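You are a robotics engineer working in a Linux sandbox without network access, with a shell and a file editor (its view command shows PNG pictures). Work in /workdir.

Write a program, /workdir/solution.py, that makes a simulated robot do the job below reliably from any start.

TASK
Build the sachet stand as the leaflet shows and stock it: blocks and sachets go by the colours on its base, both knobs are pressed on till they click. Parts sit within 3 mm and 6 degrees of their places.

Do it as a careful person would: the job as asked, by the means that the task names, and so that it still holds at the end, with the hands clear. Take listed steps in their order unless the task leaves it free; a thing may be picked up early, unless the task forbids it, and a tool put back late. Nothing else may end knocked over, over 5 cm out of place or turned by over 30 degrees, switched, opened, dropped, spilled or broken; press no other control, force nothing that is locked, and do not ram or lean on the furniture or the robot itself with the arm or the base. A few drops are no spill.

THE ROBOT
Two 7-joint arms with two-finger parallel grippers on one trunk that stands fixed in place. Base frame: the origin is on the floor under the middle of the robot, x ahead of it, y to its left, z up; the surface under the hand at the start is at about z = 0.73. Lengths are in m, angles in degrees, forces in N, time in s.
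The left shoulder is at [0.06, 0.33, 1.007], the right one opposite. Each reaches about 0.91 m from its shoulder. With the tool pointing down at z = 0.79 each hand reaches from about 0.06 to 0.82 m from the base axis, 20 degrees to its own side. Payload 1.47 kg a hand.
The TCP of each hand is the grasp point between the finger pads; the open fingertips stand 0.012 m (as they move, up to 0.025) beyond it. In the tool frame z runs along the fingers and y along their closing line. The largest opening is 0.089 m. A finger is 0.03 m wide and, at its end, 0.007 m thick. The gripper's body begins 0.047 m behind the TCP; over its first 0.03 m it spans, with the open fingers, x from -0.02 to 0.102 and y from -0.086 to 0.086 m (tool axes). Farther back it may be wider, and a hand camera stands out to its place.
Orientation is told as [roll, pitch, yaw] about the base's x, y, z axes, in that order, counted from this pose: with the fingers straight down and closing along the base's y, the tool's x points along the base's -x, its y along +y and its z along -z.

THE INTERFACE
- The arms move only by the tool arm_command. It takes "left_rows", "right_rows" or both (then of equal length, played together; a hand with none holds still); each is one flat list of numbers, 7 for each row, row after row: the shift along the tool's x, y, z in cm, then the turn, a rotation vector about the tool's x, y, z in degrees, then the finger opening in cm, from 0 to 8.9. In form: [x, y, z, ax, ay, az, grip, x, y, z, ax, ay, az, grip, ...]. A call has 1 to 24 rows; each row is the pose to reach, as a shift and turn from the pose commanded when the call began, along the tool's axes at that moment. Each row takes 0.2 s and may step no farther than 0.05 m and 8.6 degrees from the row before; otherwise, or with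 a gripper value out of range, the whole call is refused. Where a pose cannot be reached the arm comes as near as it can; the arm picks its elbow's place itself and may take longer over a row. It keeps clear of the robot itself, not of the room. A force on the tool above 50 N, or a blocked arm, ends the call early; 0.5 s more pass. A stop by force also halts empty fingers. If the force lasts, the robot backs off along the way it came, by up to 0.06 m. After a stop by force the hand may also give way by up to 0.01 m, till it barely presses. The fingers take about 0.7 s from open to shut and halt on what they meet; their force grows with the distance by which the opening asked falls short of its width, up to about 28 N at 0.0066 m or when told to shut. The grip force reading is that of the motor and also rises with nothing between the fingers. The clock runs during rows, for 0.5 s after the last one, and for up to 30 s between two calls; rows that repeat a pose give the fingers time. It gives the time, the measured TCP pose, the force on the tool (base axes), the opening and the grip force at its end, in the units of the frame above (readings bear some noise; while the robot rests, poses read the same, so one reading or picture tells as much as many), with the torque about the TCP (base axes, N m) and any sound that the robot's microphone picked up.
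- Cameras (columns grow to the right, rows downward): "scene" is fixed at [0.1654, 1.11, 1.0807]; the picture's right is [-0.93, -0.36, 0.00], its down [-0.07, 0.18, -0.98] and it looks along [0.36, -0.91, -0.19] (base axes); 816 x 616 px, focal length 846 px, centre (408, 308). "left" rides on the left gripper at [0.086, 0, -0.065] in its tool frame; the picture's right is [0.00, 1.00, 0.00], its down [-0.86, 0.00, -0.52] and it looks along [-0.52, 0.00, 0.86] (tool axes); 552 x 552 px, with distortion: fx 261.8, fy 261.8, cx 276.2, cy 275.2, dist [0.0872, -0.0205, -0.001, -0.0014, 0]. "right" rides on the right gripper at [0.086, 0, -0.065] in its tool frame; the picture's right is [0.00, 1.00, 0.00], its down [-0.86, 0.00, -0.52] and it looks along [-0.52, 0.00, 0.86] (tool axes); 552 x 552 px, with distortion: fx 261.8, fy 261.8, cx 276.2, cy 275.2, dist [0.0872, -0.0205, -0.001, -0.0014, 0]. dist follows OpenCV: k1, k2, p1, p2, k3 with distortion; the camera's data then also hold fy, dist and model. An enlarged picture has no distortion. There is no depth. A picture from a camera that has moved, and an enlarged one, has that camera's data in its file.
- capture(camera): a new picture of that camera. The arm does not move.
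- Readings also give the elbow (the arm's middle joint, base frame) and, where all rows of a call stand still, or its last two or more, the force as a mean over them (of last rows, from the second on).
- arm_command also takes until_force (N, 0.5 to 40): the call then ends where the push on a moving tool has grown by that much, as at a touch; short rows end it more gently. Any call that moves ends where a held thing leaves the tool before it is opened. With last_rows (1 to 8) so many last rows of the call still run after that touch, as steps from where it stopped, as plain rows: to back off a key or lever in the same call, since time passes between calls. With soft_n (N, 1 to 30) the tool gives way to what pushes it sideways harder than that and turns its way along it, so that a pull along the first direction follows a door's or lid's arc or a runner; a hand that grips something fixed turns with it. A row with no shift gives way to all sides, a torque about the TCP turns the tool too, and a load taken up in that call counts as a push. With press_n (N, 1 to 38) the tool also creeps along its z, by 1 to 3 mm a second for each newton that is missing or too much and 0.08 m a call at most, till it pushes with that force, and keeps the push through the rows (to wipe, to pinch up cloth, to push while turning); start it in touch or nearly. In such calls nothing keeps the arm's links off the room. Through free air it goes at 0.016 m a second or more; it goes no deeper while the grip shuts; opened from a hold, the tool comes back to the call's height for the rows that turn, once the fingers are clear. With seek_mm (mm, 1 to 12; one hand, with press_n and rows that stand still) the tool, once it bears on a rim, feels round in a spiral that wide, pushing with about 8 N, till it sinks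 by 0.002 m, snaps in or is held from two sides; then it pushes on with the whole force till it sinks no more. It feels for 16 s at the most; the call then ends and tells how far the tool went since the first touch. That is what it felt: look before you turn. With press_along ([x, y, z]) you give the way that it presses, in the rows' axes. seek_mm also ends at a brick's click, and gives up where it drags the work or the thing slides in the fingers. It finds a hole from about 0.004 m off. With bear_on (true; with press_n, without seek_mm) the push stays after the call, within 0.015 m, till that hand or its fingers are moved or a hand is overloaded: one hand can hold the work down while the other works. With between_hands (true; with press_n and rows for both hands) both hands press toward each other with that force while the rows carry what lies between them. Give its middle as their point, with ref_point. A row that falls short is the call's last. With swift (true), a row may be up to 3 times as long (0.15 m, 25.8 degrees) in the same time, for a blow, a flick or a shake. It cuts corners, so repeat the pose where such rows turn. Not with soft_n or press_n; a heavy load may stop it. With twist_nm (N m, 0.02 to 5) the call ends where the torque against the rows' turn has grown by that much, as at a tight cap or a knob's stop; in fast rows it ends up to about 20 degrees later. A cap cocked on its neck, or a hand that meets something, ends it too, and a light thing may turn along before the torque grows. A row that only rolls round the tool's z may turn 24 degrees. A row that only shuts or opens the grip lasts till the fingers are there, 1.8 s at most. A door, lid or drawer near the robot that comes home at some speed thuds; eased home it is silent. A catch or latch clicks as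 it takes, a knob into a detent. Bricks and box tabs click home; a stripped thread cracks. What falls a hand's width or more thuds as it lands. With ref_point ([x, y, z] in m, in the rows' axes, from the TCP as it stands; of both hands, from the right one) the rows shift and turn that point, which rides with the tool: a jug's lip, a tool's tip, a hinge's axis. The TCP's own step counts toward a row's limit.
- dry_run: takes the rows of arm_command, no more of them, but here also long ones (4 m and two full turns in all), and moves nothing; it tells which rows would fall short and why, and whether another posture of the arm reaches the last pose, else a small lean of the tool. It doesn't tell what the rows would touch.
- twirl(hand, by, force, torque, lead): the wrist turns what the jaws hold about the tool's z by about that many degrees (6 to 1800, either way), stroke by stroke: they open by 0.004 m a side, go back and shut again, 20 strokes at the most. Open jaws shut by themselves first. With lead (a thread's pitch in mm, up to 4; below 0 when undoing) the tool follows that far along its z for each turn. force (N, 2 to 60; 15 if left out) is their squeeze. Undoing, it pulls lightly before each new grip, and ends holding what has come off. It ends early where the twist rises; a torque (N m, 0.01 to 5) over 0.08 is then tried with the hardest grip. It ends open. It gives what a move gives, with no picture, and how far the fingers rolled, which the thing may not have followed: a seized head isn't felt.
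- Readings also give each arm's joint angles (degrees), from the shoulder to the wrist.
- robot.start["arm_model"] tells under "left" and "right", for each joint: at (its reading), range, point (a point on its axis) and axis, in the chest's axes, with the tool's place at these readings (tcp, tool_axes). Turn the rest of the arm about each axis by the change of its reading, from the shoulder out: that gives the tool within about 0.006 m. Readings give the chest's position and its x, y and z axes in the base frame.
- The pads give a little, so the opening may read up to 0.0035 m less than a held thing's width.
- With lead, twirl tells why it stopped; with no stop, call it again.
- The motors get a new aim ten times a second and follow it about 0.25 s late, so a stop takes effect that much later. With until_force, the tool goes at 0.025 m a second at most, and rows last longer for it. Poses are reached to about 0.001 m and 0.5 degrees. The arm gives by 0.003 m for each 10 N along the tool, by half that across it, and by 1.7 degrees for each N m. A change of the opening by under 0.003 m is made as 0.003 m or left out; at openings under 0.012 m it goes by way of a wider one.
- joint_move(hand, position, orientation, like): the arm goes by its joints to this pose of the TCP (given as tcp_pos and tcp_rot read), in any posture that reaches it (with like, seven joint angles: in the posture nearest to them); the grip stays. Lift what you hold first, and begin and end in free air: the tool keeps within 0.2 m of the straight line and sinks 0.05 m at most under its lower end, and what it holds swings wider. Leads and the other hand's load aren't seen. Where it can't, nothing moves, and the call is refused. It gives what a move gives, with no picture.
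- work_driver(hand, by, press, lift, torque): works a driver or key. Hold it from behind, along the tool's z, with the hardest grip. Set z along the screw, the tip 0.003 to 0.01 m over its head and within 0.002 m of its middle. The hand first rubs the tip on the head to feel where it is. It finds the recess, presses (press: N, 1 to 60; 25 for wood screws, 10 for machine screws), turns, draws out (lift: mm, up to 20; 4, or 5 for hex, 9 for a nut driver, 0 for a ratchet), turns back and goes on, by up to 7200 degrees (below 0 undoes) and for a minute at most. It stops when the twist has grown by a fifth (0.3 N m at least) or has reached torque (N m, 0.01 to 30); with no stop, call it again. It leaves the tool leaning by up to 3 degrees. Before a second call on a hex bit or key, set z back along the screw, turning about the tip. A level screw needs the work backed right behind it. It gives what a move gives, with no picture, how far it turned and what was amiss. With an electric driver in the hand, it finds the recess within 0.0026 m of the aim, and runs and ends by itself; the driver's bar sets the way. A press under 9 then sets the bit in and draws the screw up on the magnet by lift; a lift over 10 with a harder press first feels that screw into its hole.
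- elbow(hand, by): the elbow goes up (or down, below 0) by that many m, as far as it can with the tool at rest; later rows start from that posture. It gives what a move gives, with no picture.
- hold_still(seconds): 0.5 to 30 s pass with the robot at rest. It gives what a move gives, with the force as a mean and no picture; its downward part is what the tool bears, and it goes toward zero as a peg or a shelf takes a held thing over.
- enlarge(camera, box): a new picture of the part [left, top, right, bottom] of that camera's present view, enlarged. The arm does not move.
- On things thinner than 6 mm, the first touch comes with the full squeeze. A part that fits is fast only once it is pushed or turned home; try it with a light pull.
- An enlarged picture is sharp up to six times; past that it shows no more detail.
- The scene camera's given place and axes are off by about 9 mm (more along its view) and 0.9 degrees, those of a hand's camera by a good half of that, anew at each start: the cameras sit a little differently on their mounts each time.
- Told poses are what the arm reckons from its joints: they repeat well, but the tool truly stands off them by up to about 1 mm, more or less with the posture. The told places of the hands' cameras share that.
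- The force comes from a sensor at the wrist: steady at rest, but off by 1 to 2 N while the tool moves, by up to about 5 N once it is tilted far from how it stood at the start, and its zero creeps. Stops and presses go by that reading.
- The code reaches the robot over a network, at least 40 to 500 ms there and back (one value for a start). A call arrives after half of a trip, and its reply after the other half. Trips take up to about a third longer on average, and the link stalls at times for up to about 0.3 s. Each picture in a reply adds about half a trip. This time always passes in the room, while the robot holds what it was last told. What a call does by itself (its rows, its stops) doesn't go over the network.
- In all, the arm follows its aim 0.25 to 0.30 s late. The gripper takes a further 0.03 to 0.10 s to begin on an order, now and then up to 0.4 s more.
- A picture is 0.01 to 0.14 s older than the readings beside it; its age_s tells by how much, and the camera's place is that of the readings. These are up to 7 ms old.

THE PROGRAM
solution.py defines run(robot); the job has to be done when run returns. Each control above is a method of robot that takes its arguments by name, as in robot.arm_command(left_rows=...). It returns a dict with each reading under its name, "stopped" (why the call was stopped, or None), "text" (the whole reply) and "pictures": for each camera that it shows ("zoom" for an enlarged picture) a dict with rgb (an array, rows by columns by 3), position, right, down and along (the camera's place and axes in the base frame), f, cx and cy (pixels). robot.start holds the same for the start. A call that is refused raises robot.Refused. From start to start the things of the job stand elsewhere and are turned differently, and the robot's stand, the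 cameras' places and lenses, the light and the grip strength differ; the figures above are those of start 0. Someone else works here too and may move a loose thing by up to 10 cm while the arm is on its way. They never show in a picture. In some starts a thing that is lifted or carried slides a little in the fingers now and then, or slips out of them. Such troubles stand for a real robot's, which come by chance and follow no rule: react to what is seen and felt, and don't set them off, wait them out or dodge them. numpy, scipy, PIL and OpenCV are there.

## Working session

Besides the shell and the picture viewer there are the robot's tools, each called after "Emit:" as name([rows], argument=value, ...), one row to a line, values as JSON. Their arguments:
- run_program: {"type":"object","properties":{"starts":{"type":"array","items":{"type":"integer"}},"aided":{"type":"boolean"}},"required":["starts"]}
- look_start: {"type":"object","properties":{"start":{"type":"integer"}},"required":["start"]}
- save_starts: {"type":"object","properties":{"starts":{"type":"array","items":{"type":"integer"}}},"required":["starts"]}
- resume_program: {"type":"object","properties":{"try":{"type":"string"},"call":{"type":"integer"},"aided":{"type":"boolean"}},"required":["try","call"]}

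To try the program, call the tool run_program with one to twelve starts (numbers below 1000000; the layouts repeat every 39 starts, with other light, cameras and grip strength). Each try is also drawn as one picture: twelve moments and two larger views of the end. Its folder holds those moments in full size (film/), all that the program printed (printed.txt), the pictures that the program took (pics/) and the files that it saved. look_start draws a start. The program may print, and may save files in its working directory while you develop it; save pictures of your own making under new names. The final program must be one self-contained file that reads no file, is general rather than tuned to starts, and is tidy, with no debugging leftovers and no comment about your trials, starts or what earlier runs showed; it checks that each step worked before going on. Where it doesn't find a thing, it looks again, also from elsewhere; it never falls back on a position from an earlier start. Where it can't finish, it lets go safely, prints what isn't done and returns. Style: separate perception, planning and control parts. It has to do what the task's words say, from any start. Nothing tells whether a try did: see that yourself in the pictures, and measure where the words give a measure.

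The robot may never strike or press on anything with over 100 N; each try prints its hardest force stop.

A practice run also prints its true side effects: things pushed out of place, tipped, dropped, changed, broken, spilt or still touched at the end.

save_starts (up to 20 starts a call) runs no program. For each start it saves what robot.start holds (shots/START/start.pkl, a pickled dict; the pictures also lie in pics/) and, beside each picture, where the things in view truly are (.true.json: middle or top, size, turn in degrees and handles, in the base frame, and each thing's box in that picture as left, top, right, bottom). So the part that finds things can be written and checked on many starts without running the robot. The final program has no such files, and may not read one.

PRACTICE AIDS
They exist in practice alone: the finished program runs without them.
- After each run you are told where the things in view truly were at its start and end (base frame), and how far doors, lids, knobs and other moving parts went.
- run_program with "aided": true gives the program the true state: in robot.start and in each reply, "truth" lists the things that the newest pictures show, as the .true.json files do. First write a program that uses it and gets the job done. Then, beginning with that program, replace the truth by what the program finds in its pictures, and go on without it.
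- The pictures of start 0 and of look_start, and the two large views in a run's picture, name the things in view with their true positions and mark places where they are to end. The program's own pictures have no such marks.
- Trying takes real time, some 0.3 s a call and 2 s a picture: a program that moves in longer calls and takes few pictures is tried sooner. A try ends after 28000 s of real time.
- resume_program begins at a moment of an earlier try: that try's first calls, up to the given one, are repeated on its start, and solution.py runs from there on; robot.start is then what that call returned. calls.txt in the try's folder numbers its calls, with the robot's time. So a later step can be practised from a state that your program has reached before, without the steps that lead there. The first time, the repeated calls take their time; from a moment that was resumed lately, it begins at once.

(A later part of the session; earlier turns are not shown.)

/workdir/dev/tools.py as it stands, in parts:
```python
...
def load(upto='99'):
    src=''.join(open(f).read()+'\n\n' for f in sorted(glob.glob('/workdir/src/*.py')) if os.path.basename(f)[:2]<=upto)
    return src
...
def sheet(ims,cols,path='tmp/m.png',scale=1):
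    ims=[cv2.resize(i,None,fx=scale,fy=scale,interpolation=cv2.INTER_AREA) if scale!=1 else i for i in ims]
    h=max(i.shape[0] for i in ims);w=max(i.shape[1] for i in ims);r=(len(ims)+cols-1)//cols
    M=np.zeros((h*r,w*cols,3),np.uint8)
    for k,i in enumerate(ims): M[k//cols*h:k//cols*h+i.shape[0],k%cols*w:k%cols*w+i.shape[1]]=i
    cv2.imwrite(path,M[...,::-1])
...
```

```bash
cd /workdir && cat src/50_* src/55_* src/70_*
```

```text
# ----------------------------------------------------------------------------
# Planning, part 1: what an arm can reach.
# ----------------------------------------------------------------------------

TOOL_DOWN = np.diag([-1.0, 1.0, -1.0, 1.0])
STRAIGHT_ELBOW = 22.0


def tool_pose(xyz, yaw=0.0, pitch=0.0, roll=0.0):
    return pose(xyz, yaw, pitch, roll) @ TOOL_DOWN


class Arm:
    """The kinematic model of one arm."""

    def __init__(self, model, chest):
        self.zero = np.array(model["at"], float)
        self.low, self.high = np.array(model["range"], float).T
        self.points = apply(chest, 1000 * np.array(model["point"]))
        self.axes = unit(np.array(model["axis"]) @ chest[:3, :3].T)
        self.tool = shift(*apply(chest, 1000 * np.array(model["tcp"])))
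        self.tool[:3, :3] = Rotation.from_matrix(chest[:3, :3] @ np.array(model["tool_axes"]).T).as_matrix()
        self.shoulder, self.wrist = self.points[0], apply(inv(self.tool), self.points[5])
        self.length = np.linalg.norm(np.diff(self.points[[0, 3, 5]], axis=0), axis=1).sum()

    def forward(self, joints):
        """The tool's pose and its Jacobian (mm and degrees for each degree)."""
        turns = Rotation.from_rotvec(self.axes * (joints - self.zero)[:, None], degrees=True).as_matrix()
        R, t = np.eye(3), np.zeros(3)
        points, axes = np.zeros((7, 3)), np.zeros((7, 3))
        for k, (turn, point, axis) in enumerate(zip(turns, self.points, self.axes)):
            points[k], axes[k] = R @ point + t, R @ axis
            R = R @ turn
            t = points[k] - R @ point
        T = shift(*(R @ self.tool[:3, 3] + t))
        T[:3, :3] = R @ self.tool[:3, :3]
        return T, np.vstack([np.radians(np.cross(axes, T[:3, 3] - points)).T, axes.T])

    def step_to(self, joints, goal, rounds=12):
        """The joints for goal that lie nearest to the given ones, or None."""
        joints = np.array(joints, float)
        for _ in range(rounds):
            T, J = self.forward(joints)
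            turn = np.degrees(cv2.Rodrigues(goal[:3, :3] @ T[:3, :3].T)[0].ravel())
            miss = np.r_[goal[:3, 3] - T[:3, 3], turn]
            if np.abs(miss).max() < 0.2:
                return joints
            step = J.T @ np.linalg.solve(J @ J.T + 1e-3 * np.eye(6), miss)
            joints += step * min(1.0, 25 / np.abs(step).max())
        return None

    def slack(self, joints):
        """Degrees left to the nearest end of a joint; a straight elbow counts as one."""
        return min((joints - self.low).min(), (self.high - joints).min(), joints[3] - STRAIGHT_ELBOW)

    def spare_reach(self, goals):
        """Millimetres by which the wrist could go farther from the shoulder, for one tool pose or many."""
        shoulder = np.einsum("...ji,...j->...i", goals[..., :3, :3], self.shoulder - goals[..., :3, 3])
        aside = np.hypot(shoulder[..., 0], shoulder[..., 1]) - np.hypot(*self.wrist[:2])
        return self.length - np.hypot(aside, shoulder[..., 2] - self.wrist[2])

    def forearm(self, goal):
        """Points along the wrist and the forearm with the tool at goal."""
        shoulder = apply(inv(goal), self.shoulder)
        wrist = apply(goal, np.r_[np.hypot(*self.wrist[:2]) * unit(shoulder[:2]), self.wrist[2]])
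        return wrist + np.arange(0, 200, 40)[:, None] * unit(self.shoulder - wrist)

    def pulled_in(self, goal, spare):
        """The goal, moved level toward the shoulder until the arm has that much reach to spare."""
        inward = unit((self.shoulder - goal[:3, 3]) * [1, 1, 0])
        for _ in range(4):
            goal = shift(*(inward * max(0.0, spare - self.spare_reach(goal)))) @ goal
        return goal

    def posture(self, goal, swing=0.0):
        """Joints for goal with the elbow up, or swung aside by about that angle; None if out of reach."""
        if self.spare_reach(goal) < 3:
            return None
        way = goal[:3, 3] - 200 * goal[:3, 2] - self.shoulder
        azimuth = np.degrees(np.arctan2(way[1], way[0])) * self.axes[0, 2]
        joints = np.array([azimuth - swing, 15.0, 1.3 * swing, 95.0, 0.0, 75.0, 0.0])
        T, J = self.forward(joints)
        joints[6] = np.sign(J[3:, 6] @ T[:3, 2]) * untwist(inv(T) @ goal)[5]
        T = self.forward(joints)[0]
        for s in (0.34, 0.67, 1.0):
            joints = self.step_to(joints, blend(T, goal, s))
            if joints is None:
                return None
        joints[6] = wrap(joints[6])
        return joints

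    def easy_posture(self, goal, slack=10.0):
        """Joints for goal that keep at least that far from their ends, or None."""
        for swing in (0, -25, 25, -50, 50):
            joints = self.posture(goal, swing)
            if joints is not None and self.slack(joints) >= slack:
                return joints
        return None

    def follow(self, joints, path):
        """The joints at the end of a path of poses and the least slack on the way."""
        T, least = self.forward(joints)[0], self.slack(joints)
        for goal in path:
            length, angle = gap(T, goal)
            count = int(max(length / 60, angle / 25)) + 1
            for k in range(count):
                joints = self.step_to(joints, blend(T, goal, (k + 1) / count))
                if joints is None:
                    return None, -np.inf
                least = min(least, self.slack(joints))
                if least < 0:
                    return None, least
            T = goal
        return joints, least
# ----------------------------------------------------------------------------
# Planning, part 2: free room, routes and grasps.
# ----------------------------------------------------------------------------

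ARM_RADIUS = 60.0
HOVER = 25.0


class Room:
    """The table and the bodies on it as they stand now, for measuring clearances."""

    def __init__(self, bodies):
        self.bodies = list(bodies)
        self.backs = [inv(b.world) for b in self.bodies]
        self.bounds = np.array([(b.corners.min(0), b.corners.max(0)) for b in self.bodies]).reshape(-1, 2, 3)

    def clearance(self, shape, T, limit):
        """How far the shape at T keeps from the bodies, up to limit."""
        corners = apply(T, shape.corners)
        near = ((self.bounds[:, 0] < corners.max(0) + limit) & (self.bounds[:, 1] > corners.min(0) - limit)).all(1)
        for k in np.flatnonzero(near):
            other, relative = self.bodies[k].shape, self.backs[k] @ T
            limit = other.nearest(apply(relative, shape.wire), limit)
            limit = shape.nearest(apply(inv(relative), other.wire), limit) if limit > 0 else limit
            if limit <= 0:
                break
        return limit

    def spares(self, arm, T):
        """Whether the wrist and the forearm keep off everything with the tool at T."""
        points = arm.forearm(T)
        return points[:, 2].min() > TABLE + ARM_RADIUS and all(
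            body.shape.nearest(apply(back, points), ARM_RADIUS) >= ARM_RADIUS
            for body, back, (_, high) in zip(self.bodies, self.backs, self.bounds)
            if high[2] + ARM_RADIUS > points[:, 2].min())

    def free(self, pieces, poses, margin, floor=1.0):
        """Whether the pieces (shape, pose in the tool) keep off the bodies and the table at all tool poses."""
        return all(apply(T @ offset, shape.corners)[:, 2].min() >= TABLE + floor
                   and self.clearance(shape, T @ offset, margin) >= margin
                   for shape, offset in pieces for T in poses)


def line(A, B, step=12.0):
    length, angle = gap(A, B)
    count = int(max(length / step, angle / 8)) + 1
    return [blend(A, B, k / count) for k in range(1, count + 1)]


def sweep(A, B, turn):
    """Poses from A to B that turn about the vertical by turn, so that an upright load stays upright."""
    unturned = pose(yaw=-turn) @ B
    count = int(max(np.linalg.norm(B[:3, 3] - A[:3, 3]) / 30, (abs(turn) + gap(A, unturned)[1]) / 8)) + 1
    poses = []
    for s in np.arange(1, count + 1) / count:
        T = pose(yaw=s * turn) @ blend(A, unturned, s)
        T[:3, 3] = (1 - s) * A[:3, 3] + s * B[:3, 3]
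        poses.append(T)
    return poses


def route(arm, room, pieces, start, joints, goal):
    """A path of tool poses that rises, crosses over everything and comes down to goal; or None."""
    R = goal[:3, :3] @ start[:3, :3].T
    turn = np.degrees(np.arctan2(R[1, 0] - R[0, 1], R[0, 0] + R[1, 1]))
    tight = [max(0.2, min(room.clearance(s, T @ offset, 8.0) for s, offset in pieces) - 1.0) for T in (start, goal)]
    lowest = min(start[2, 3], goal[2, 3])
    for way in (turn, turn - np.copysign(360, turn)):
        for level in np.arange(lowest, 1140, 25.0):
            A, B = (arm.pulled_in(raised(T, level - T[2, 3]), 25) if level > T[2, 3] + 1 else T for T in (start, goal))
            across = [arm.pulled_in(T, 25) for T in sweep(A, B, way)[:-1]] + [B]
            if not (room.free(pieces, across[len(across) // 2::-1] + across[len(across) // 2:], 22, 45)
                    and room.free(pieces, line(start, A), tight[0]) and room.free(pieces, line(B, goal), tight[1])
                    and all(room.spares(arm, T) for T in across)):
                continue
            path = ([A] if A is not start else []) + across + ([goal] if B is not goal else [])
            if arm.follow(joints, path[::2] + path[-1:])[1] > 4:
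                return path
            break
    return None


class Grasp:
    """A way to hold a part: the tool's pose in the part's frame, and what speaks against it."""

    def __init__(self, kind, T, width, bite, cost):
        self.kind, self.T, self.width, self.bite, self.cost = kind, T, width, bite, cost

    def possible(self):
        """Whether the part fits under the gripper's body and between its links."""
        return Room([Body(self.kind.shape, np.eye(4))]).clearance(gripper_shape(self.width + 8, False), self.T, 6) >= 5.9

    def backed_off(self, by):
        return self.T @ shift(z=-by)


@functools.lru_cache(maxsize=None)
def grasps(kind):
    shape, found = kind.shape, []
    for axis, asides, bites in kind.grips:
        axis = np.array(axis)
        side = np.cross(UP, axis)
        width = round(float(np.ptp(shape.corners @ axis)), 1)
        cells = np.mgrid[-shape.radius:shape.radius:1.0, 0.5:shape.high[2]:1.0].reshape(2, -1).T @ [side, UP]
        section = cells[shape.distance(cells + (0 if kind is SACHET else width / 2 - 1) * axis) < 0]
        centre = section.mean(0)
        for angle, aside in itertools.product(np.radians([*range(-60, 65, 5), *range(75, 300, 15)]),
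                                              {sign * a for a in asides for sign in (1, -1)}):
            z = np.sin(angle) * side - np.cos(angle) * UP
            x = np.cross(axis, z)
            strip = section[np.abs((section - centre) @ x - aside) < 15] - centre
            for bite in bites if len(strip) else ():
                tip = (strip @ z).min() + bite
                held = strip[(strip @ z < tip) & (strip @ z > tip - 40)]
                cost = 250 / len(held) + abs(held.mean(0) @ side) / 25 + (min(abs(np.degrees(angle)), 60) / 22) ** 2
                for sign in (1, -1):
                    T = shift(*(centre + aside * x + (tip - fingertip(width)) * z))
                    T[:3, :3] = np.c_[sign * x, sign * axis, z]
                    found.append(Grasp(kind, T, width, bite, cost))
    return found


def strain(spare):
    """The cost of working with so little reach to spare."""
    return np.where(spare < 5, np.inf, (np.clip(70 - spare, 0, None) / 30) ** 2 + 25 / np.maximum(spare, 5))


def approach(room, grasp, T, openings):
    """The best of the openings for coming to the part at T or leaving it, and the cost of the squeeze."""
    best = None, np.inf
    poses = [T @ grasp.backed_off(by) for by in np.linspace(0, grasp.bite + 12, 4)]
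    if apply(poses[0], gripper_shape(grasp.width).corners)[:, 2].min() < TABLE + 1.2:
        return best
    for opening, cost in openings:
        opening = min(opening, FULLY_OPEN)
        least = 6.0
        for P in poses:
            least = room.clearance(gripper_shape(opening), P, least) if least >= 0.4 else least
        cost += ((6 - least) / 4) ** 2 if least >= 0.4 else np.inf
        best = min(best, (opening, cost), key=lambda b: b[1])
        if least >= 6:
            break
    return best


def pick_openings(grasp):
    return [(grasp.width + 18, 0.0), (grasp.width + 11, 0.4), (grasp.width + 7, 1.5)]


def release_openings(grasp):
    return [(grasp.width + 12, 0.0), (grasp.width + 7, 0.2)]


def upright(T, pivot):
    """The pose without its lean, turned about the point that high on the part."""
    return pose(apply(T, pivot * UP), heading(T)) @ shift(z=-pivot)


class Transfer:
    """How one hand takes a part to its seat."""

    def __init__(self, hand, grasp, source, lift, seat, cost):
        self.hand, self.grasp, self.source, self.lift, self.seat, self.cost = hand, grasp, source, lift, seat, cost
        self.opening = self.release = None
        self.drop = 0.0


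def plan_transfer(hands, room, kind, sources, lift, seats):
    """The cheapest Transfer from one of the sources (pose, cost) to one of the seats, or None."""
    options = grasps(kind)
    tools, costs = np.array([g.T for g in options]), np.array([g.cost for g in options])
    table = []
    for hand, (source, extra), seat in itertools.product(hands, sources, seats):
        take, put = (np.minimum(hand.arm.spare_reach(T @ tools), hand.arm.spare_reach(raised(T, up) @ tools))
                     for T, up in ((source, lift), (seat, kind.entry + 8)))
        downward = np.maximum((source @ tools)[:, 2, 2], (seat @ tools)[:, 2, 2]) < -0.45
        total = np.where(downward, extra + costs + strain(take) + strain(put), np.inf)
        table += [(total[k], k, hand, source, seat) for k in np.flatnonzero(np.isfinite(total))]
    table.sort(key=lambda row: row[0])
    best, picks, puts = None, {}, {}
    for cost, k, hand, source, seat in table:
        if best and cost >= best.cost:
            break
        grasp = options[k]
        if not grasp.possible:
            continue
        if (k, id(source)) not in picks:
            picks[k, id(source)] = approach(room, grasp, source, pick_openings(grasp))
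        opening, squeeze = picks[k, id(source)]
        if opening is None:
            continue
        if (k, id(seat)) not in puts:
            puts[k, id(seat)] = letting_go(room, grasp, seat)
        release, drop, pinch = puts[k, id(seat)]
        plan = Transfer(hand, grasp, source, lift, seat, cost + squeeze + pinch)
        if release is None or (best and plan.cost >= best.cost):
            continue
        plan.opening, plan.release, plan.drop = opening, release, drop
        plan.cost += wrist_cost(room, plan)
        if np.isfinite(plan.cost) and (not best or plan.cost < best.cost):
            best = plan
    return best


def letting_go(room, grasp, seat):
    """The opening for letting go at the seat, how far above it that has to be, and the cost."""
    for drop in (0, 3, 7) if grasp.kind is RAIL else (0,):
        opening, cost = approach(room, grasp, raised(seat, drop), release_openings(grasp))
        if opening is not None:
            return opening, drop, cost + drop / 8
    return None, 0, np.inf


def wrist_cost(room, plan):
    """The cost of coming near the joints' ends, infinite where the arm cannot do it."""
    arm, cost = plan.hand.arm, 0.0
    for T, up in ((plan.source, plan.lift), (plan.seat, plan.grasp.kind.entry + 8)):
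        joints = arm.easy_posture(T @ plan.grasp.T) if room.spares(arm, T @ plan.grasp.T) else None
        if joints is None or arm.follow(joints, [raised(T, up) @ plan.grasp.T])[1] < 6:
            return np.inf
        cost += max(0.0, abs(joints[6]) - 110) / 40
    return cost
# ----------------------------------------------------------------------------
# Control: one hand, its camera and its force sensor.
# ----------------------------------------------------------------------------

class Trouble(Exception):
    """A step did not go as planned."""


class Hand:
    def __init__(self, robot, side):
        self.robot, self.side, self.reading = robot, side, robot.start
        chest = shift(*(1000 * np.array(robot.start["chest position"])))
        chest[:3, :3] = np.array(robot.start["chest axes"]).T
        self.arm = Arm(robot.start["arm_model"][side], chest)
        self.aim = self.measured
        self.opening = min(self.width, FULLY_OPEN)
        self.mount = Frame()
        self.sight = np.zeros(3)

    def read(self, name):
        return np.array(self.reading[f"{self.side}_{name}"], float)

    @property
    def measured(self):
        roll, pitch, yaw = self.read("tcp_rot")
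        return tool_pose(1000 * self.read("tcp_pos"), yaw, pitch, roll)

    @property
    def joints(self):
        return self.read("joint angles")

    @property
    def width(self):
        return 1000 * float(self.read("grip_width"))

    @property
    def force(self):
        return self.read("wrist_force")

    def settle(self):
        """In free air the measured pose tells what is commanded."""
        length, angle = gap(self.aim, self.measured)
        if length > 0.8 or angle > 0.25:
            self.aim = self.measured

    def play(self, poses, **options):
        """One call that goes through the poses.  Returns why it ended early, or None."""
        rows = []
        for T in poses:
            v = untwist(inv(self.aim) @ T)
            rows += [*(v[:3] / 10), *v[3:], self.opening / 10]
        self.reading = self.robot.arm_command(**{f"{self.side}_rows": [float(v) for v in rows]}, **options)
        short = next((key for key in self.reading if "out of reach" in key), None)
        early = self.reading["stopped"] or short
        self.aim = self.measured if early else poses[-1]
        return early

    def move(self, *path, step=35.0, turn=8.0, rest=0, **options):
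        """Go along straight lines through the poses.  Returns why it ended early, or None."""
        poses, T = [], self.aim
        for goal in path:
            length, angle = gap(T, goal)
            count = int(max(length / step, angle / turn) - 1e-6) + 1
            poses += [blend(T, goal, (k + 1) / count) for k in range(count)]
            T = goal
        poses += [T] * rest
        while poses:
            count = 1
            while count < min(24, len(poses)) and gap(self.aim, poses[count])[1] < 170:
                count += 1
            early = self.play(poses[:count], **options)
            if early:
                return early
            poses = poses[count:]
        return None

    def go(self, *path, **options):
        early = self.move(*path, **options)
        if early:
            raise Trouble(f"the {self.side} arm did not get there ({early})")

    def swing(self, goal, joints):
        """Go by the joints to goal, in the given posture."""
        roll, pitch, yaw = Rotation.from_matrix((goal @ TOOL_DOWN)[:3, :3]).as_euler("xyz", degrees=True)
        self.reading = self.robot.joint_move(hand=self.side, position=[float(v) / 1000 for v in goal[:3, 3]],
                                             orientation=[float(roll), float(pitch), float(yaw)],
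                                             like=[float(v) for v in joints])
        self.aim = goal
        self.settle()

    def grip(self, opening, rest=1):
        self.opening = float(np.clip(opening, 0, FULLY_OPEN))
        return self.play([self.aim] * (1 + rest))
```

```bash
cd /workdir && cat dev/rec.py dev/tools.py dev/t8.py dev/t9.py dev/mk.sh dev/e7.py dev/t7.py
```

```text
import pickle
LOG=[]
CAMT=np.eye(4);CAMT[:3,:3]=Rotation.from_euler('xyz',[-31.13,0,90],degrees=True).as_matrix();CAMT[:3,3]=[86,0,-65]
def shot(h,tag,pts=None,pad=8,**extra):
    if pts is None: pic=h.robot.capture(camera=h.side)['pictures'][h.side]
    else:
        q=apply(inv(h.measured@CAMT),np.atleast_2d(pts)); n=q[:,:2]/q[:,2:]; r2=(n**2).sum(1,keepdims=True)
        uv=n*(1+.0872*r2-.0205*r2**2)*261.8+276
        pic=h.robot.enlarge(camera=h.side,box=[int(np.clip(v,0,552)) for v in (*(uv.min(0)-pad),*(uv.max(0)+pad))])['pictures']['zoom']
    LOG.append(dict(tag=tag,hand=h.side,pic=pic,read={k:v for k,v in h.reading.items() if k not in('pictures','text')},**extra))
def aimat(target,dist,yaw,pitch,off=0):
    T=tool_pose((0,0,0),yaw,pitch); a=np.radians(31.1-off)
    T[:3,3]=np.array(target)-T[:3,:3]@np.array([-np.sin(a),0,np.cos(a)])*dist-T[:3,:3]@CAMT[:3,3]
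    return T
def sw(h,T):
    q=max((q for q in (h.arm.posture(T,s) for s in (0,-30,30)) if q is not None),key=lambda q:min(h.arm.slack(q),20))
    h.swing(T,q); print(h.side,'swing',T[:3,3].round(),q.round(),h.joints)
def st(h,tag=''): print(tag,h.side,h.reading['time'],h.measured[:3,3].round(1),h.read('tcp_rot'),'F',h.force,'T',h.read('wrist_torque'),'w',round(h.width,1),h.read('grasp_force'),h.reading['stopped'],{k:v for k,v in h.reading.items() if not k.startswith(('left_','right_','chest','text','pictures','time','stopped')) and 'allow' not in k})
def save(): pickle.dump(LOG,open('log.pkl','wb'))
import glob,pickle,sys,os,json,time
def load(upto='99'):
    src=''.join(open(f).read()+'\n\n' for f in sorted(glob.glob('/workdir/src/*.py')) if os.path.basename(f)[:2]<=upto)
    return src
exec(compile(load(os.environ.get('UPTO','99')),'src','exec'),globals())
np.set_printoptions(suppress=True,linewidth=200,precision=2)
def overlay(view,bodies,scale=1,gain=1.0):
    im=cv2.resize(np.clip(view.rgb*gain,0,255).astype(np.uint8),None,fx=scale,fy=scale,interpolation=cv2.INTER_CUBIC)
    for t in trace_all([view],bodies,1.0):
        w,tr=t.match(t.offsets()[0],0.3)
        for p,k in zip(t.origin,tr):
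            q=((p+.5)*scale-.5)
            cv2.circle(im,(int(q[0]*8),int(q[1]*8)),7,(0,255,255) if k>0.2 else (255,0,255),-1,cv2.LINE_AA,3)
    return im
def sheet(ims,cols,path='tmp/m.png',scale=1):
    ims=[cv2.resize(i,None,fx=scale,fy=scale,interpolation=cv2.INTER_AREA) if scale!=1 else i for i in ims]
    h=max(i.shape[0] for i in ims);w=max(i.shape[1] for i in ims);r=(len(ims)+cols-1)//cols
    M=np.zeros((h*r,w*cols,3),np.uint8)
    for k,i in enumerate(ims): M[k//cols*h:k//cols*h+i.shape[0],k%cols*w:k%cols*w+i.shape[1]]=i
    cv2.imwrite(path,M[...,::-1])
def fit_dims(make,dims,free,views,T,others=(),widths=(0.8,0.5,0.3,0.2,0.2),spread=(5,5,0.01,0.01,0.01,5)):
    """fit named dimensions of a shape together with its pose; cameras fixed"""
    dims=dict(dims); body=Body(make(**dims),T,spread)
    for width in widths:
        for it in range(2):
            body.shape=make(**dims); rows=[];rhs=[]
            for t in trace_all(views,[body,*others],3*width,body):
                o,bb,bc=t.offsets(); ways,trust=t.match(o,width)
                eye=apply(inv(body.T),t.view.T[:3,3])
                P0=body.shape.outline(eye)[0]
                from scipy.spatial import cKDTree
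                idx=cKDTree(P0).query(t.points)[1]; cols=[]
                for k in free:
                    P1=make(**{**dims,k:dims[k]+1e-4}).outline(eye)[0]
                    if len(P1)!=len(P0): P1=2*P0-make(**{**dims,k:dims[k]-1e-4}).outline(eye)[0]
                    cols.append((((P1-P0)[idx]/1e-4)*bb[:,:3]).sum(1))
                w=np.sqrt(trust)/t.width(width)/2
                rows.append(np.c_[bb,np.array(cols).T.reshape(t.count,-1)]*w[:,None]); rhs.append(ways*w)
            A=np.vstack(rows);b=np.concatenate(rhs); st=np.r_[1/np.array(spread,float)**2,np.full(len(free),.3)]
            C=np.linalg.inv(A.T@A+np.diag(st)); g=A.T@b; g[:6]-=st[:6]*untwist(inv(body.prior)@body.T); x=C@g
            body.T=body.T@twist(x[:6])
            for k,d in zip(free,x[6:]): dims[k]+=d
    body.shape=make(**dims)
    print('pose',body.T[:3,3],heading(body.T).round(2),'lean',lean(body.T).round(2),' '.join(f'{k}={dims[k]:.2f}±{s:.2f}' for k,s in zip(free,np.sqrt(np.diag(C))[6:])))
    return dims,body
MOUNT0={'left':Frame(twist([1.89,-0.31,7.52,0.36,-0.22,-0.09])),'right':Frame(twist([-3.42,1.37,-2,-0.31,0.01,0.19]))}
def getlog(run):
    log=pickle.load(open(glob.glob(f'/workdir/runs/{run:03d}_*/log.pkl')[0],'rb')); return log
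def rect(view,O,U,V,ur,vr,S,gamma=.75,tick=10):
    """rectify: image right = U, image up = V"""
    u,v=np.meshgrid(np.arange(ur[0]*S,ur[1]*S)/S,np.arange(vr[1]*S,vr[0]*S,-1)/S)
    X=np.array(O,float)+u[...,None]*np.array(U,float)+v[...,None]*np.array(V,float)
    im=cv2.remap(view.rgb,view.project(X).astype(np.float32),None,cv2.INTER_CUBIC); im=(255*(im/255.)**gamma).astype(np.uint8)
    g=im.copy()
    for k in range(int(np.ceil(ur[0]/tick))*tick,int(ur[1]),tick):
        x=int((k-ur[0])*S); g[:,x]=(0,255,255); cv2.putText(im,str(k),(x+2,12),0,.38,(255,0,0));cv2.putText(g,str(k),(x+2,12),0,.38,(255,0,0))
    for k in range(int(np.ceil(vr[0]/tick))*tick+tick,int(vr[1]),tick):
        y=int((vr[1]-k)*S); g[y]=(0,255,255); cv2.putText(im,str(k),(0,y-2),0,.38,(255,0,0));cv2.putText(g,str(k),(0,y-2),0,.38,(255,0,0))
    return cv2.addWeighted(im,.7,g,.3,0)
from tools import *
ims=[]
for s in (1,2,5,8,10,13):
    log=pickle.load(open(f'runs/010_start{s}/log.pkl','rb'))
    th=json.load(open(f'shots/{s}/pics/000_scene.true.json'))['things']
    vs=[View(e['pic'],Frame(),[Body(gripper_shape(88.8,camera=False),View(e['pic'],Frame()).told@inv(CAMERA))]) for e in log if e['tag']=='survey']
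    print('---',s,[(t['name'][:9],t['centre'][:2],t['yaw']) for t in th if any(k in t['name'] for k in('base','bar','sign'))])
    for kind,tints in ((BASE,['walnut']),(BAR,['oak']),(PLATE_RACK,['grey']),(SACHET_RACK,['grey']),(BLOCK,COLOURS),(KNOB,['walnut'])):
        t=time.time(); f=sum((sightings(v,kind,np.eye(4),tints) for v in vs),[]); f.sort(key=lambda a:-a[0])
        print(kind.name[:14],round(time.time()-t,1),' '.join('%s%.2f(%d,%d|%d)'%(c[0] if kind is BLOCK else '',sc,T[0,3],T[1,3],heading(T)) for sc,T,c in f[:7 if kind in(BLOCK,KNOB) else 4]))
        if kind is BASE: base=Thing(BASE,f[0][1])
    lf=find_leaflet(vs,base); print('leaflet',None if lf is None else (lf.T[:2,3],heading(lf.T),lf.shape.low[1],lf.shape.high[1]))
    if lf:
        for v in vs:
            im=v.rgb.copy()
            for p in v.project(apply(lf.T,lf.shape.wire)): cv2.circle(im,tuple(int(a) for a in p),1,(255,0,255),-1)
            ims.append(im[:220])
sheet(ims,4)
from tools import *
class H:
    def __init__(s,d,side): s.side=side; s.arm=Arm(d['arm_model'][side],shift(0,0,1007))
def layout(s):
    th=json.load(open(f'shots/{s}/pics/000_scene.true.json'))['things']
    P=lambda t:pose((1000*t['centre'][0],1000*t['centre'][1],730),t['yaw'])
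    g=lambda n:[P(t) for t in th if n in t['name']]
    sx,sy=g('sign')[0][:2,3]
    base=Thing(BASE,g('base')[0]); pr=Thing(PLATE_RACK,shift(sx,sy+57,730)); sr=Thing(SACHET_RACK,shift(sx,sy-469,730))
    things=[base,pr,sr,Thing(BAR,g('bar')[0])]+[Thing(k,T,pr) for k,T in PLATE_SLOTS]+[Thing(SACHET,T,sr,c) for T,c in zip(SACHET_SLOTS,['red','blue','green']*2)]
    things+=[Thing(BLOCK,T,None,c) for T,c in zip(g('block'),['green','red','blue'])]
    K={0:[(698,126),(716,37)],1:[(820,32),(750,-126)],2:[(792,-8),(850,-238)],5:[(872,-22),(892,-204)],8:[(684,84),(662,2)],10:[(800,140),(834,-62)],13:[(808,100),(826,186)]}
    things+=[Thing(KNOB,shift(x,y,730)) for x,y in K[s]] if s in K else [Thing(KNOB,base.T@shift(x,y)) for x,y in ((-70,130),(60,170))]
    return base,things
if __name__=='__main__':
  for s in map(int,sys.argv[1:]):
    d=pickle.load(open(f'shots/{s}/start.pkl','rb')); hands=[H(d,'left'),H(d,'right')]
    base,things=layout(s); cols=['green','red','blue']
    jobs=[(BLOCK,c,pose((x,0,11),90)) for c,x in zip(cols,POCKETS)]+[(SACHET,c,pose((x+o,0,15),90)) for c,x in zip(cols,POCKETS) for o in(-13.5,13.5)]
    jobs+=[(BOARD,None,pose((x,0,6),90)) for x in(-105,105)]+[(RAIL,None,shift(0,y,16)) for y in(42,-42)]+[(BAR,None,shift(0,0,141))]+[(KNOB,None,shift(x,0,153)) for x in(-105,105)]+[(SIGN,None,shift(0,0,146))]
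    out=[];t0=time.time()
    for kind,c,seat in jobs:
        th=[t for t in things if t.kind is kind and t.colour==c and t.parent is not base][0]
        room=Room([t for t in things if t is not th]); W=th.world
        src=[(W,0)]+([(W@shift(z=26)@pose(roll=r)@shift(z=-26),2) for r in(-3,3)] if kind is SACHET else [])
        lift={SACHET:36}.get(kind,20)
        p=plan_transfer(hands,room,kind,src,lift,[base.T@seat@pose(yaw=y) for y in kind.turns])
        if p is None: out.append(kind.name+':NONE')
        else:
            a=p.hand.arm; G=p.grasp.T; A=raised(p.source,lift)@G
            r=route(a,room,[(gripper_shape(p.grasp.width),np.eye(4)),(kind.shape,inv(G))],A,a.easy_posture(A,5),a.pulled_in(raised(p.seat,kind.entry+HOVER)@G,8))
            out.append('%s:%s%d/%.0f@%d%s[%.1f]%s'%(kind.name[-5:],p.hand.side[0],round(180-lean(G)),p.grasp.bite,G[0,3],'d%d'%p.drop if p.drop else '',p.cost,'' if r else 'NOROUTE'))
        th.attach(base,base.T@seat)
    print(s,round(time.time()-t0),' '.join(out))
#!/bin/bash
# mk.sh [extra files]: assemble solution.py
cd /workdir
python3 - "$@" <<'P'
import glob,sys
fs=sorted(glob.glob('src/*.py'))+sys.argv[1:]
open('solution.py','w').write('\n\n\n'.join(open(f).read().strip('\n') for f in fs)+'\n')
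P
def run(robot):
  try:
    H=[Hand(robot,'left'),Hand(robot,'right')]
    for h in H:
        T=h.aim.copy(); T[2,3]=max(T[2,3],1040); h.move(T)
    H[1].reading=H[0].reading=H[1].reading
    for h,sg in zip(H,(1,-1)):
        sw(h,aimat((600,sg*210,730),440,180,25,6))
    for h in H:
        h.reading=H[1].reading
        shot(h,'survey')
    LOG.append(dict(tag='truth',truth=robot.start.get('truth')))
  finally: save()
from t6 import *
log=getlog(9)
class Turned(Shape):
    def __init__(s,profile,extra=()):
        (r0,z0),(r1,z1),(r2,z2)=profile
        s.profile=profile
        super().__init__([np.vstack([circle(0,0,r,z,32) for r,z in profile])],loop(circle(0,0,r0,z0,32))+loop(circle(0,0,r2,z2,32))+[e for r,z in extra for e in loop(circle(0,0,r,z,32))],3)
    def outline(s,eye):
        (r,z0),(_,z1),_=s.profile
        a=np.arctan2(eye[1],eye[0]);b=np.arccos(min(1,r/np.hypot(*eye[:2])))
        P=[(r*np.cos(a+k*b),r*np.sin(a+k*b),z) for k in(1,-1) for z in np.linspace(z0+1,z1-1,10)]
        return np.vstack([s.points,P]),np.vstack([s.tangents,np.tile((0,0,1),(20,1))])
def knob(R=13,r=11,h=20,H=25): return Turned([(R,0),(R,h),(r,H)])
vs=[V(e,P) for e in log if e['tag']=='knob']
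ims=run(knob,['R','r','H'],vs,shift(695,125,730),spread=(3,3,.01,.01,.01,.01),widths=(1,.5,.3,.2))
def knob2(R=13,r=11,h=20,H=25,a=9.2,b=8,bz=1.2): return Turned([(R,0),(R,h),(r,H)],[(a,0),(b,bz)])
e=[e for e in log if e['tag']=='knobunder'][1]
Shape.hides_=Shape.hides
Turned.hides=lambda s,p,eye,margin=0: s.hides_(p,eye,-1.5)
ims+=run(knob2,['a','b'],[V(e)],e['other']@shift(0,0,32.4)@TOOL_DOWN,spread=(3,3,3,1,1,.01),widths=(.5,.3,.2))
def sachet(L=32.5,H=82,s=2.8,t=3.5):
    f=lambda x,z0,z1:np.array([(x,0,z0),(x,0,z1),(-x,0,z1),(-x,0,z0)])
    return Shape([np.vstack([f(L,0,H),box(-15,15,-3,3,20,60)])],loop(f(L,0,H))+loop(f(L-s,t,H-t)),2)
e=[e for e in log if e['tag']=='sachetside'][0]
fing=Body(Shape([box(-16,16,-15,15,-25,60)]),shift(*e['other'][:3,3]),sought=False)
ims+=run(sachet,['H','s','t'],[V(e)],e['other']@shift(0,0,81.5)@TOOL_DOWN,[fing],spread=(3,3,3,1,1,1),widths=(.8,.5,.3,.2))
e=[e for e in log if e['tag']=='barunder'][3]
def bar(L=125,W=15,H=12,n=105,nx=3.5,ny=7.5):
    e=frustum_edges(rectangle(0,0,L,W,H),rectangle(0,0,L,W,0))
    for k in(-1,1): e+=loop(rectangle(k*n,0,nx,ny,0))
    return Shape([box(-L,L,-W,W,0,H)],e,1)
ims+=run(bar,['nx','ny'],[V(e)],e['other']@shift(0,0,27.4)@TOOL_DOWN,spread=(3,3,3,1,1,1),widths=(.8,.5,.3,.2,.1))
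sheet(ims,3)
```

View /workdir/start0/pics/000_scene.png

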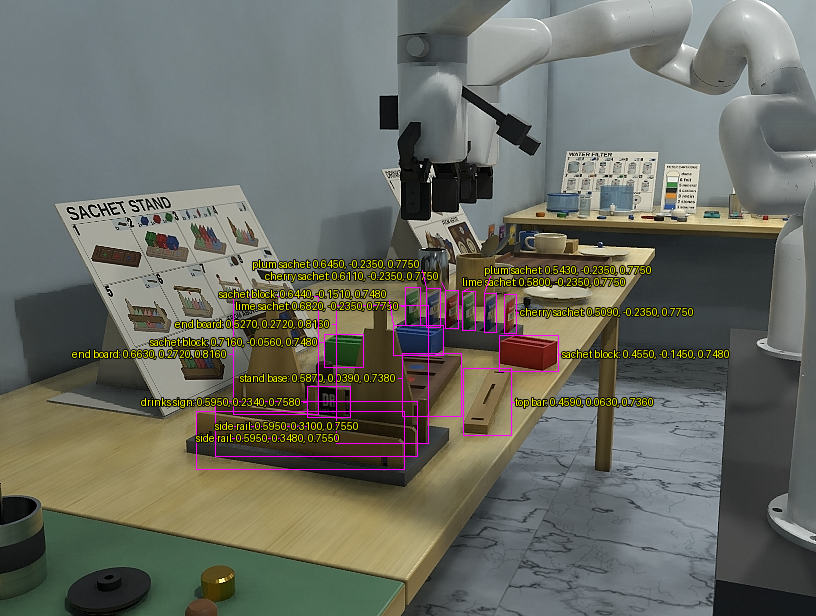

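```bash
cd /workdir && cat > dev/t11.py <<'E'
from tools import *
ims=[]
for s in (1,5,13):
    log=pickle.load(open(f'runs/010_start{s}/log.pkl','rb'))
    ims+=[e['pic']['rgb'] for e in log if e['tag']=='survey']
sheet(ims,2,scale=1)
E
python3 dev/t11.py; time python3 dev/t8.py; ls runs/009_start0 runs/009_start0/pics | head -30; cat runs/009_start0/calls.txt | head -20
```

```text
--- 1 [('stand bas', [0.668, -0.114], -91.0), ('top bar', [0.537, -0.077], 110.0), ('drinks si', [0.645, 0.084], 0.0)]
base 0.9 0.49(656,-116|88) 0.33(658,-110|88) 0.31(660,-94|88) 0.31(656,-132|88)
top bar 0.9 0.49(524,-78|109) 0.44(530,-70|109) 0.34(548,-64|100) 0.34(542,-74|100)
rack of boards 1.0 0.22(366,-188|89) 0.20(640,140|0) 0.20(366,-164|89) 0.18(632,118|179)
rack of sachet 0.7 0.38(632,-386|179) 0.31(616,-386|179) 0.31(598,-386|179) 0.13(418,254|89)
block 0.5 g0.66(804,-206|83) b0.61(638,-296|12) r0.56(500,-264|44) g0.54(788,-206|83) b0.38(644,-310|12) b0.35(636,-280|12) g0.32(818,-212|76)
knob 0.2 0.52(816,32|0) 0.51(744,-128|0) 0.46(814,28|0) 0.43(746,-120|0) 0.36(702,-4|0) 0.28(706,4|0)
leaflet (array([868.11,  91.24]), np.float64(6.000000000000002), np.float64(-416.5351708216093), np.float64(75.34110248234003))
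--- 2 [('stand bas', [0.688, -0.098], -96.0), ('top bar', [0.498, -0.097], 90.0), ('drinks si', [0.645, 0.084], 0.0)]
base 0.9 0.44(684,-92|84) 0.44(688,-74|84) 0.38(686,-90|84) 0.32(690,-58|84)
top bar 0.8 0.46(492,-94|91) 0.46(504,-88|91) 0.37(510,-96|81) 0.36(504,-68|91)
rack of boards 0.8 0.22(374,-188|89) 0.21(374,-164|89) 0.19(374,-148|89) 0.17(644,144|1)
rack of sachet 0.6 0.36(644,-384|179) 0.32(610,-384|179) 0.30(678,-384|179) 0.13(428,266|89)
block 0.5 b0.68(634,-298|173) g0.66(750,-288|12) r0.57(502,-286|25) g0.40(744,-274|12) b0.36(634,-282|179) b0.36(634,-314|179) g0.34(756,-302|12)
knob 0.2 0.58(792,-8|0) 0.47(850,-238|0) 0.44(790,-6|0) 0.32(740,16|0) 0.28(710,-32|0) 0.26(700,28|0)
leaflet (array([910.62, -63.68]), np.float64(-4.0), np.float64(-327.0661774686888), np.float64(143.9966456936418))
--- 5 [('stand bas', [0.677, -0.032], -92.0), ('top bar', [0.576, -0.027], -88.0), ('drinks si', [0.695, 0.134], 0.0)]
base 0.8 0.51(676,-36|88) 0.39(684,-30|88) 0.35(676,-20|88) 0.31(658,-34|88)
top bar 0.8 0.47(580,-24|91) 0.47(574,-30|91) 0.39(598,-28|81) 0.36(600,-4|81)
rack of boards 0.9 0.36(696,190|179) 0.28(696,174|179) 0.23(680,190|179) 0.22(428,-76|89)
rack of sachet 0.7 0.23(668,-344|179) 0.21(632,-344|179) 0.21(652,-344|179) 0.16(464,262|89)
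block 0.5 b0.65(670,-246|6) g0.64(784,-228|102) r0.58(566,-238|64) g0.46(768,-230|102) b0.40(674,-262|12) b0.35(668,-230|6) r0.32(580,-244|64)
knob 0.2 0.54(866,-24|0) 0.49(892,-204|0) 0.49(878,-18|0) 0.33(864,-28|0) 0.30(852,-10|0) 0.29(650,-40|0)
leaflet None
--- 8 [('stand bas', [0.543, 0.088], -90.0), ('top bar', [0.446, 0.023], -91.0), ('drinks si', [0.545, 0.284], 0.0)]
base 0.8 0.42(538,86|90) 0.39(546,78|90) 0.29(546,62|90) 0.29(538,104|90)
top bar 0.7 0.32(440,20|88) 0.25(442,44|88) 0.23(442,76|86) 0.22(522,-244|0)
rack of boards 0.8 0.31(544,336|0) 0.21(544,304|0) 0.21(544,320|177) 0.16(564,-156|0)
rack of sachet 0.7 0.38(548,-190|0) 0.38(530,-190|0) 0.36(584,-190|0) 0.25(538,-192|179)
block 0.5 b0.69(558,-94|173) b0.68(550,-92|173) g0.67(700,-114|115) g0.61(706,-114|115) b0.52(552,-76|173) g0.44(692,-120|121) b0.44(554,-60|173)
knob 0.2 0.45(684,82|0) 0.43(682,88|0) 0.41(662,2|0) 0.35(654,18|0) 0.32(584,202|0) 0.28(566,150|0)
leaflet (array([771.09, -13.46]), np.float64(-1.0), np.float64(-185.07986038469832), np.float64(323.0815505337162))
--- 10 [('stand bas', [0.67, 0.013], -109.0), ('top bar', [0.505, 0.023], -99.0), ('drinks si', [0.645, 0.184], 0.0)]
base 0.8 0.48(662,6|69) 0.41(670,22|71) 0.37(668,20|69) 0.30(664,8|71)
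top bar 0.7 0.48(498,18|79) 0.35(500,24|81) 0.34(502,42|79) 0.31(494,2|79)
rack of boards 0.9 0.40(644,234|177) 0.32(642,218|176) 0.25(642,188|177) 0.21(374,-180|89)
rack of sachet 0.7 0.37(642,-280|179) 0.35(608,-280|179) 0.32(676,-280|179) 0.18(732,198|87)
block 0.5 b0.65(756,-168|6) r0.62(548,-162|6) g0.62(856,-150|102) g0.52(838,-154|102) r0.41(542,-146|179) g0.34(872,-148|102) b0.32(758,-184|6)
knob 0.2 0.53(796,138|0) 0.51(834,-62|0) 0.38(804,156|0) 0.31(750,114|0) 0.30(826,-80|0) 0.30(702,54|0)
leaflet (array([907.13, -47.54]), np.float64(-3.0000000000000004), np.float64(-135.35338548266128), np.float64(227.2383391807161))
--- 13 [('stand bas', [0.703, 0.034], -92.0), ('top bar', [0.538, 0.061], -77.0), ('drinks si', [0.645, 0.234], 0.0)]
base 0.8 0.46(704,32|88) 0.45(702,30|88) 0.33(702,-34|88) 0.31(704,48|88)
top bar 0.7 0.28(538,58|102) 0.27(538,60|102) 0.24(774,28|88) 0.24(464,-170|88)
rack of boards 0.8 0.30(650,286|179) 0.22(668,286|0) 0.21(634,286|179) 0.20(378,-198|89)
rack of sachet 0.7 0.34(610,-238|179) 0.33(644,-238|0) 0.30(678,-238|0) 0.15(420,240|89)
block 0.5 b0.67(696,-150|173) g0.58(812,-110|76) r0.54(508,-142|89) g0.54(818,-110|76) r0.51(508,-142|89) b0.44(698,-152|173) b0.43(698,-126|179)
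knob 0.2 0.46(810,102|0) 0.39(804,98|0) 0.37(826,186|0) 0.30(892,-160|0) 0.29(756,146|0) 0.29(912,-156|0)
leaflet (array([883.52, -61.78]), np.float64(-4.0), np.float64(-154.1456506252365), np.float64(298.7795598492449))
runs/009_start0:
calls.txt
film
film.png
log.pkl
pics
printed.txt
solution.py

runs/009_start0/pics:
000_left.json
000_left.png
000_right.json
000_right.png
000_scene.json
000_scene.png
004_zoom.json
004_zoom.png
006_zoom.json
006_zoom.png
009_zoom.json
009_zoom.png
018_left.json
018_left.png
019_zoom.json
019_zoom.png
022_zoom.json
022_zoom.png
025_zoom.json
025_zoom.png
1 3.5 s joint_move
2 7.7 s joint_move
3 7.8 s enlarge
4 10.6 s joint_move
5 10.7 s enlarge
6 12.8 s joint_move
7 12.9 s enlarge
8 13.8 s joint_move
9 17.3 s joint_move
10 18.9 s arm_command
11 21.2 s arm_command
12 22.7 s arm_command
13 25.4 s arm_command
14 25.5 s capture
15 25.7 s enlarge
16 27.8 s arm_command
17 30.4 s joint_move
18 30.5 s enlarge
19 33.0 s arm_command
20 33.1 s enlarge
real	0m24.109s
user	0m30.950s
sys	0m0.984s
```

```bash
cd /workdir && python3 dev/t11.py; python3 - <<'E'
import pickle
d=pickle.load(open('shots/0/start.pkl','rb'))
for k,v in d.items():
    if k not in('pictures','arm_model'): print(k, str(v)[:300])
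print({k:(v if k!='rgb' else v.shape) for k,v in d['pictures']['left'].items()})
E
```

```text
stopped None
text time: 0.0
left_tcp_pos: [0.4843, 0.2242, 1.0044]
left_tcp_rot: [0.0, 0.0, 0.1]
left_wrist_force: [0.0, 0.0, 0.0]
left_wrist_torque: [0.0, 0.0, 0.0]
left_grip_width: 0.0888
left_grasp_force: 0.0
left_joint angles: [93.9, -26.2, -68.8, 117.7, -25.3, 73.9, -145.3]
left_elbow: [0.116, 0.4388, 1.2779]
ri
time 0.0
left_tcp_pos [0.4843, 0.2242, 1.0044]
left_tcp_rot [0.0, 0.0, 0.1]
left_wrist_force [0.0, 0.0, 0.0]
left_wrist_torque [0.0, 0.0, 0.0]
left_grip_width 0.0888
left_grasp_force 0.0
left_joint angles [93.9, -26.2, -68.8, 117.7, -25.3, 73.9, -145.3]
left_elbow [0.116, 0.4388, 1.2779]
right_tcp_pos [0.5855, -0.2823, 0.9806]
right_tcp_rot [0.0, 0.0, 0.0]
right_wrist_force [0.0, 0.0, 0.0]
right_wrist_torque [0.0, 0.0, 0.0]
right_grip_width 0.0888
right_grasp_force 0.1
right_joint angles [-59.5, 37.9, 83.7, 99.4, -38.5, 78.7, -148.6]
right_elbow [0.1989, -0.4619, 1.2351]
chest position [-0.0001, 0.0, 1.0068]
chest axes [[1.0, 0.0004, 0.0], [-0.0004, 1.0, 0.0], [0.0, 0.0, 1.0]]
{'position': array([0.3986, 0.2253, 1.0679]), 'right': array([-1.2e-03,  1.0e+00,  2.0e-04]), 'down': array([0.8559, 0.0009, 0.5172]), 'along': array([ 5.172e-01,  8.000e-04, -8.559e-01]), 'f': 261.8, 'cx': 276.2, 'cy': 275.2, 'fy': 261.8, 'dist': array([ 0.0872, -0.0205, -0.001 , -0.0014,  0.    ]), 'model': 'radial', 'age_s': 0.032, 'rgb': (552, 552, 3)}
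```

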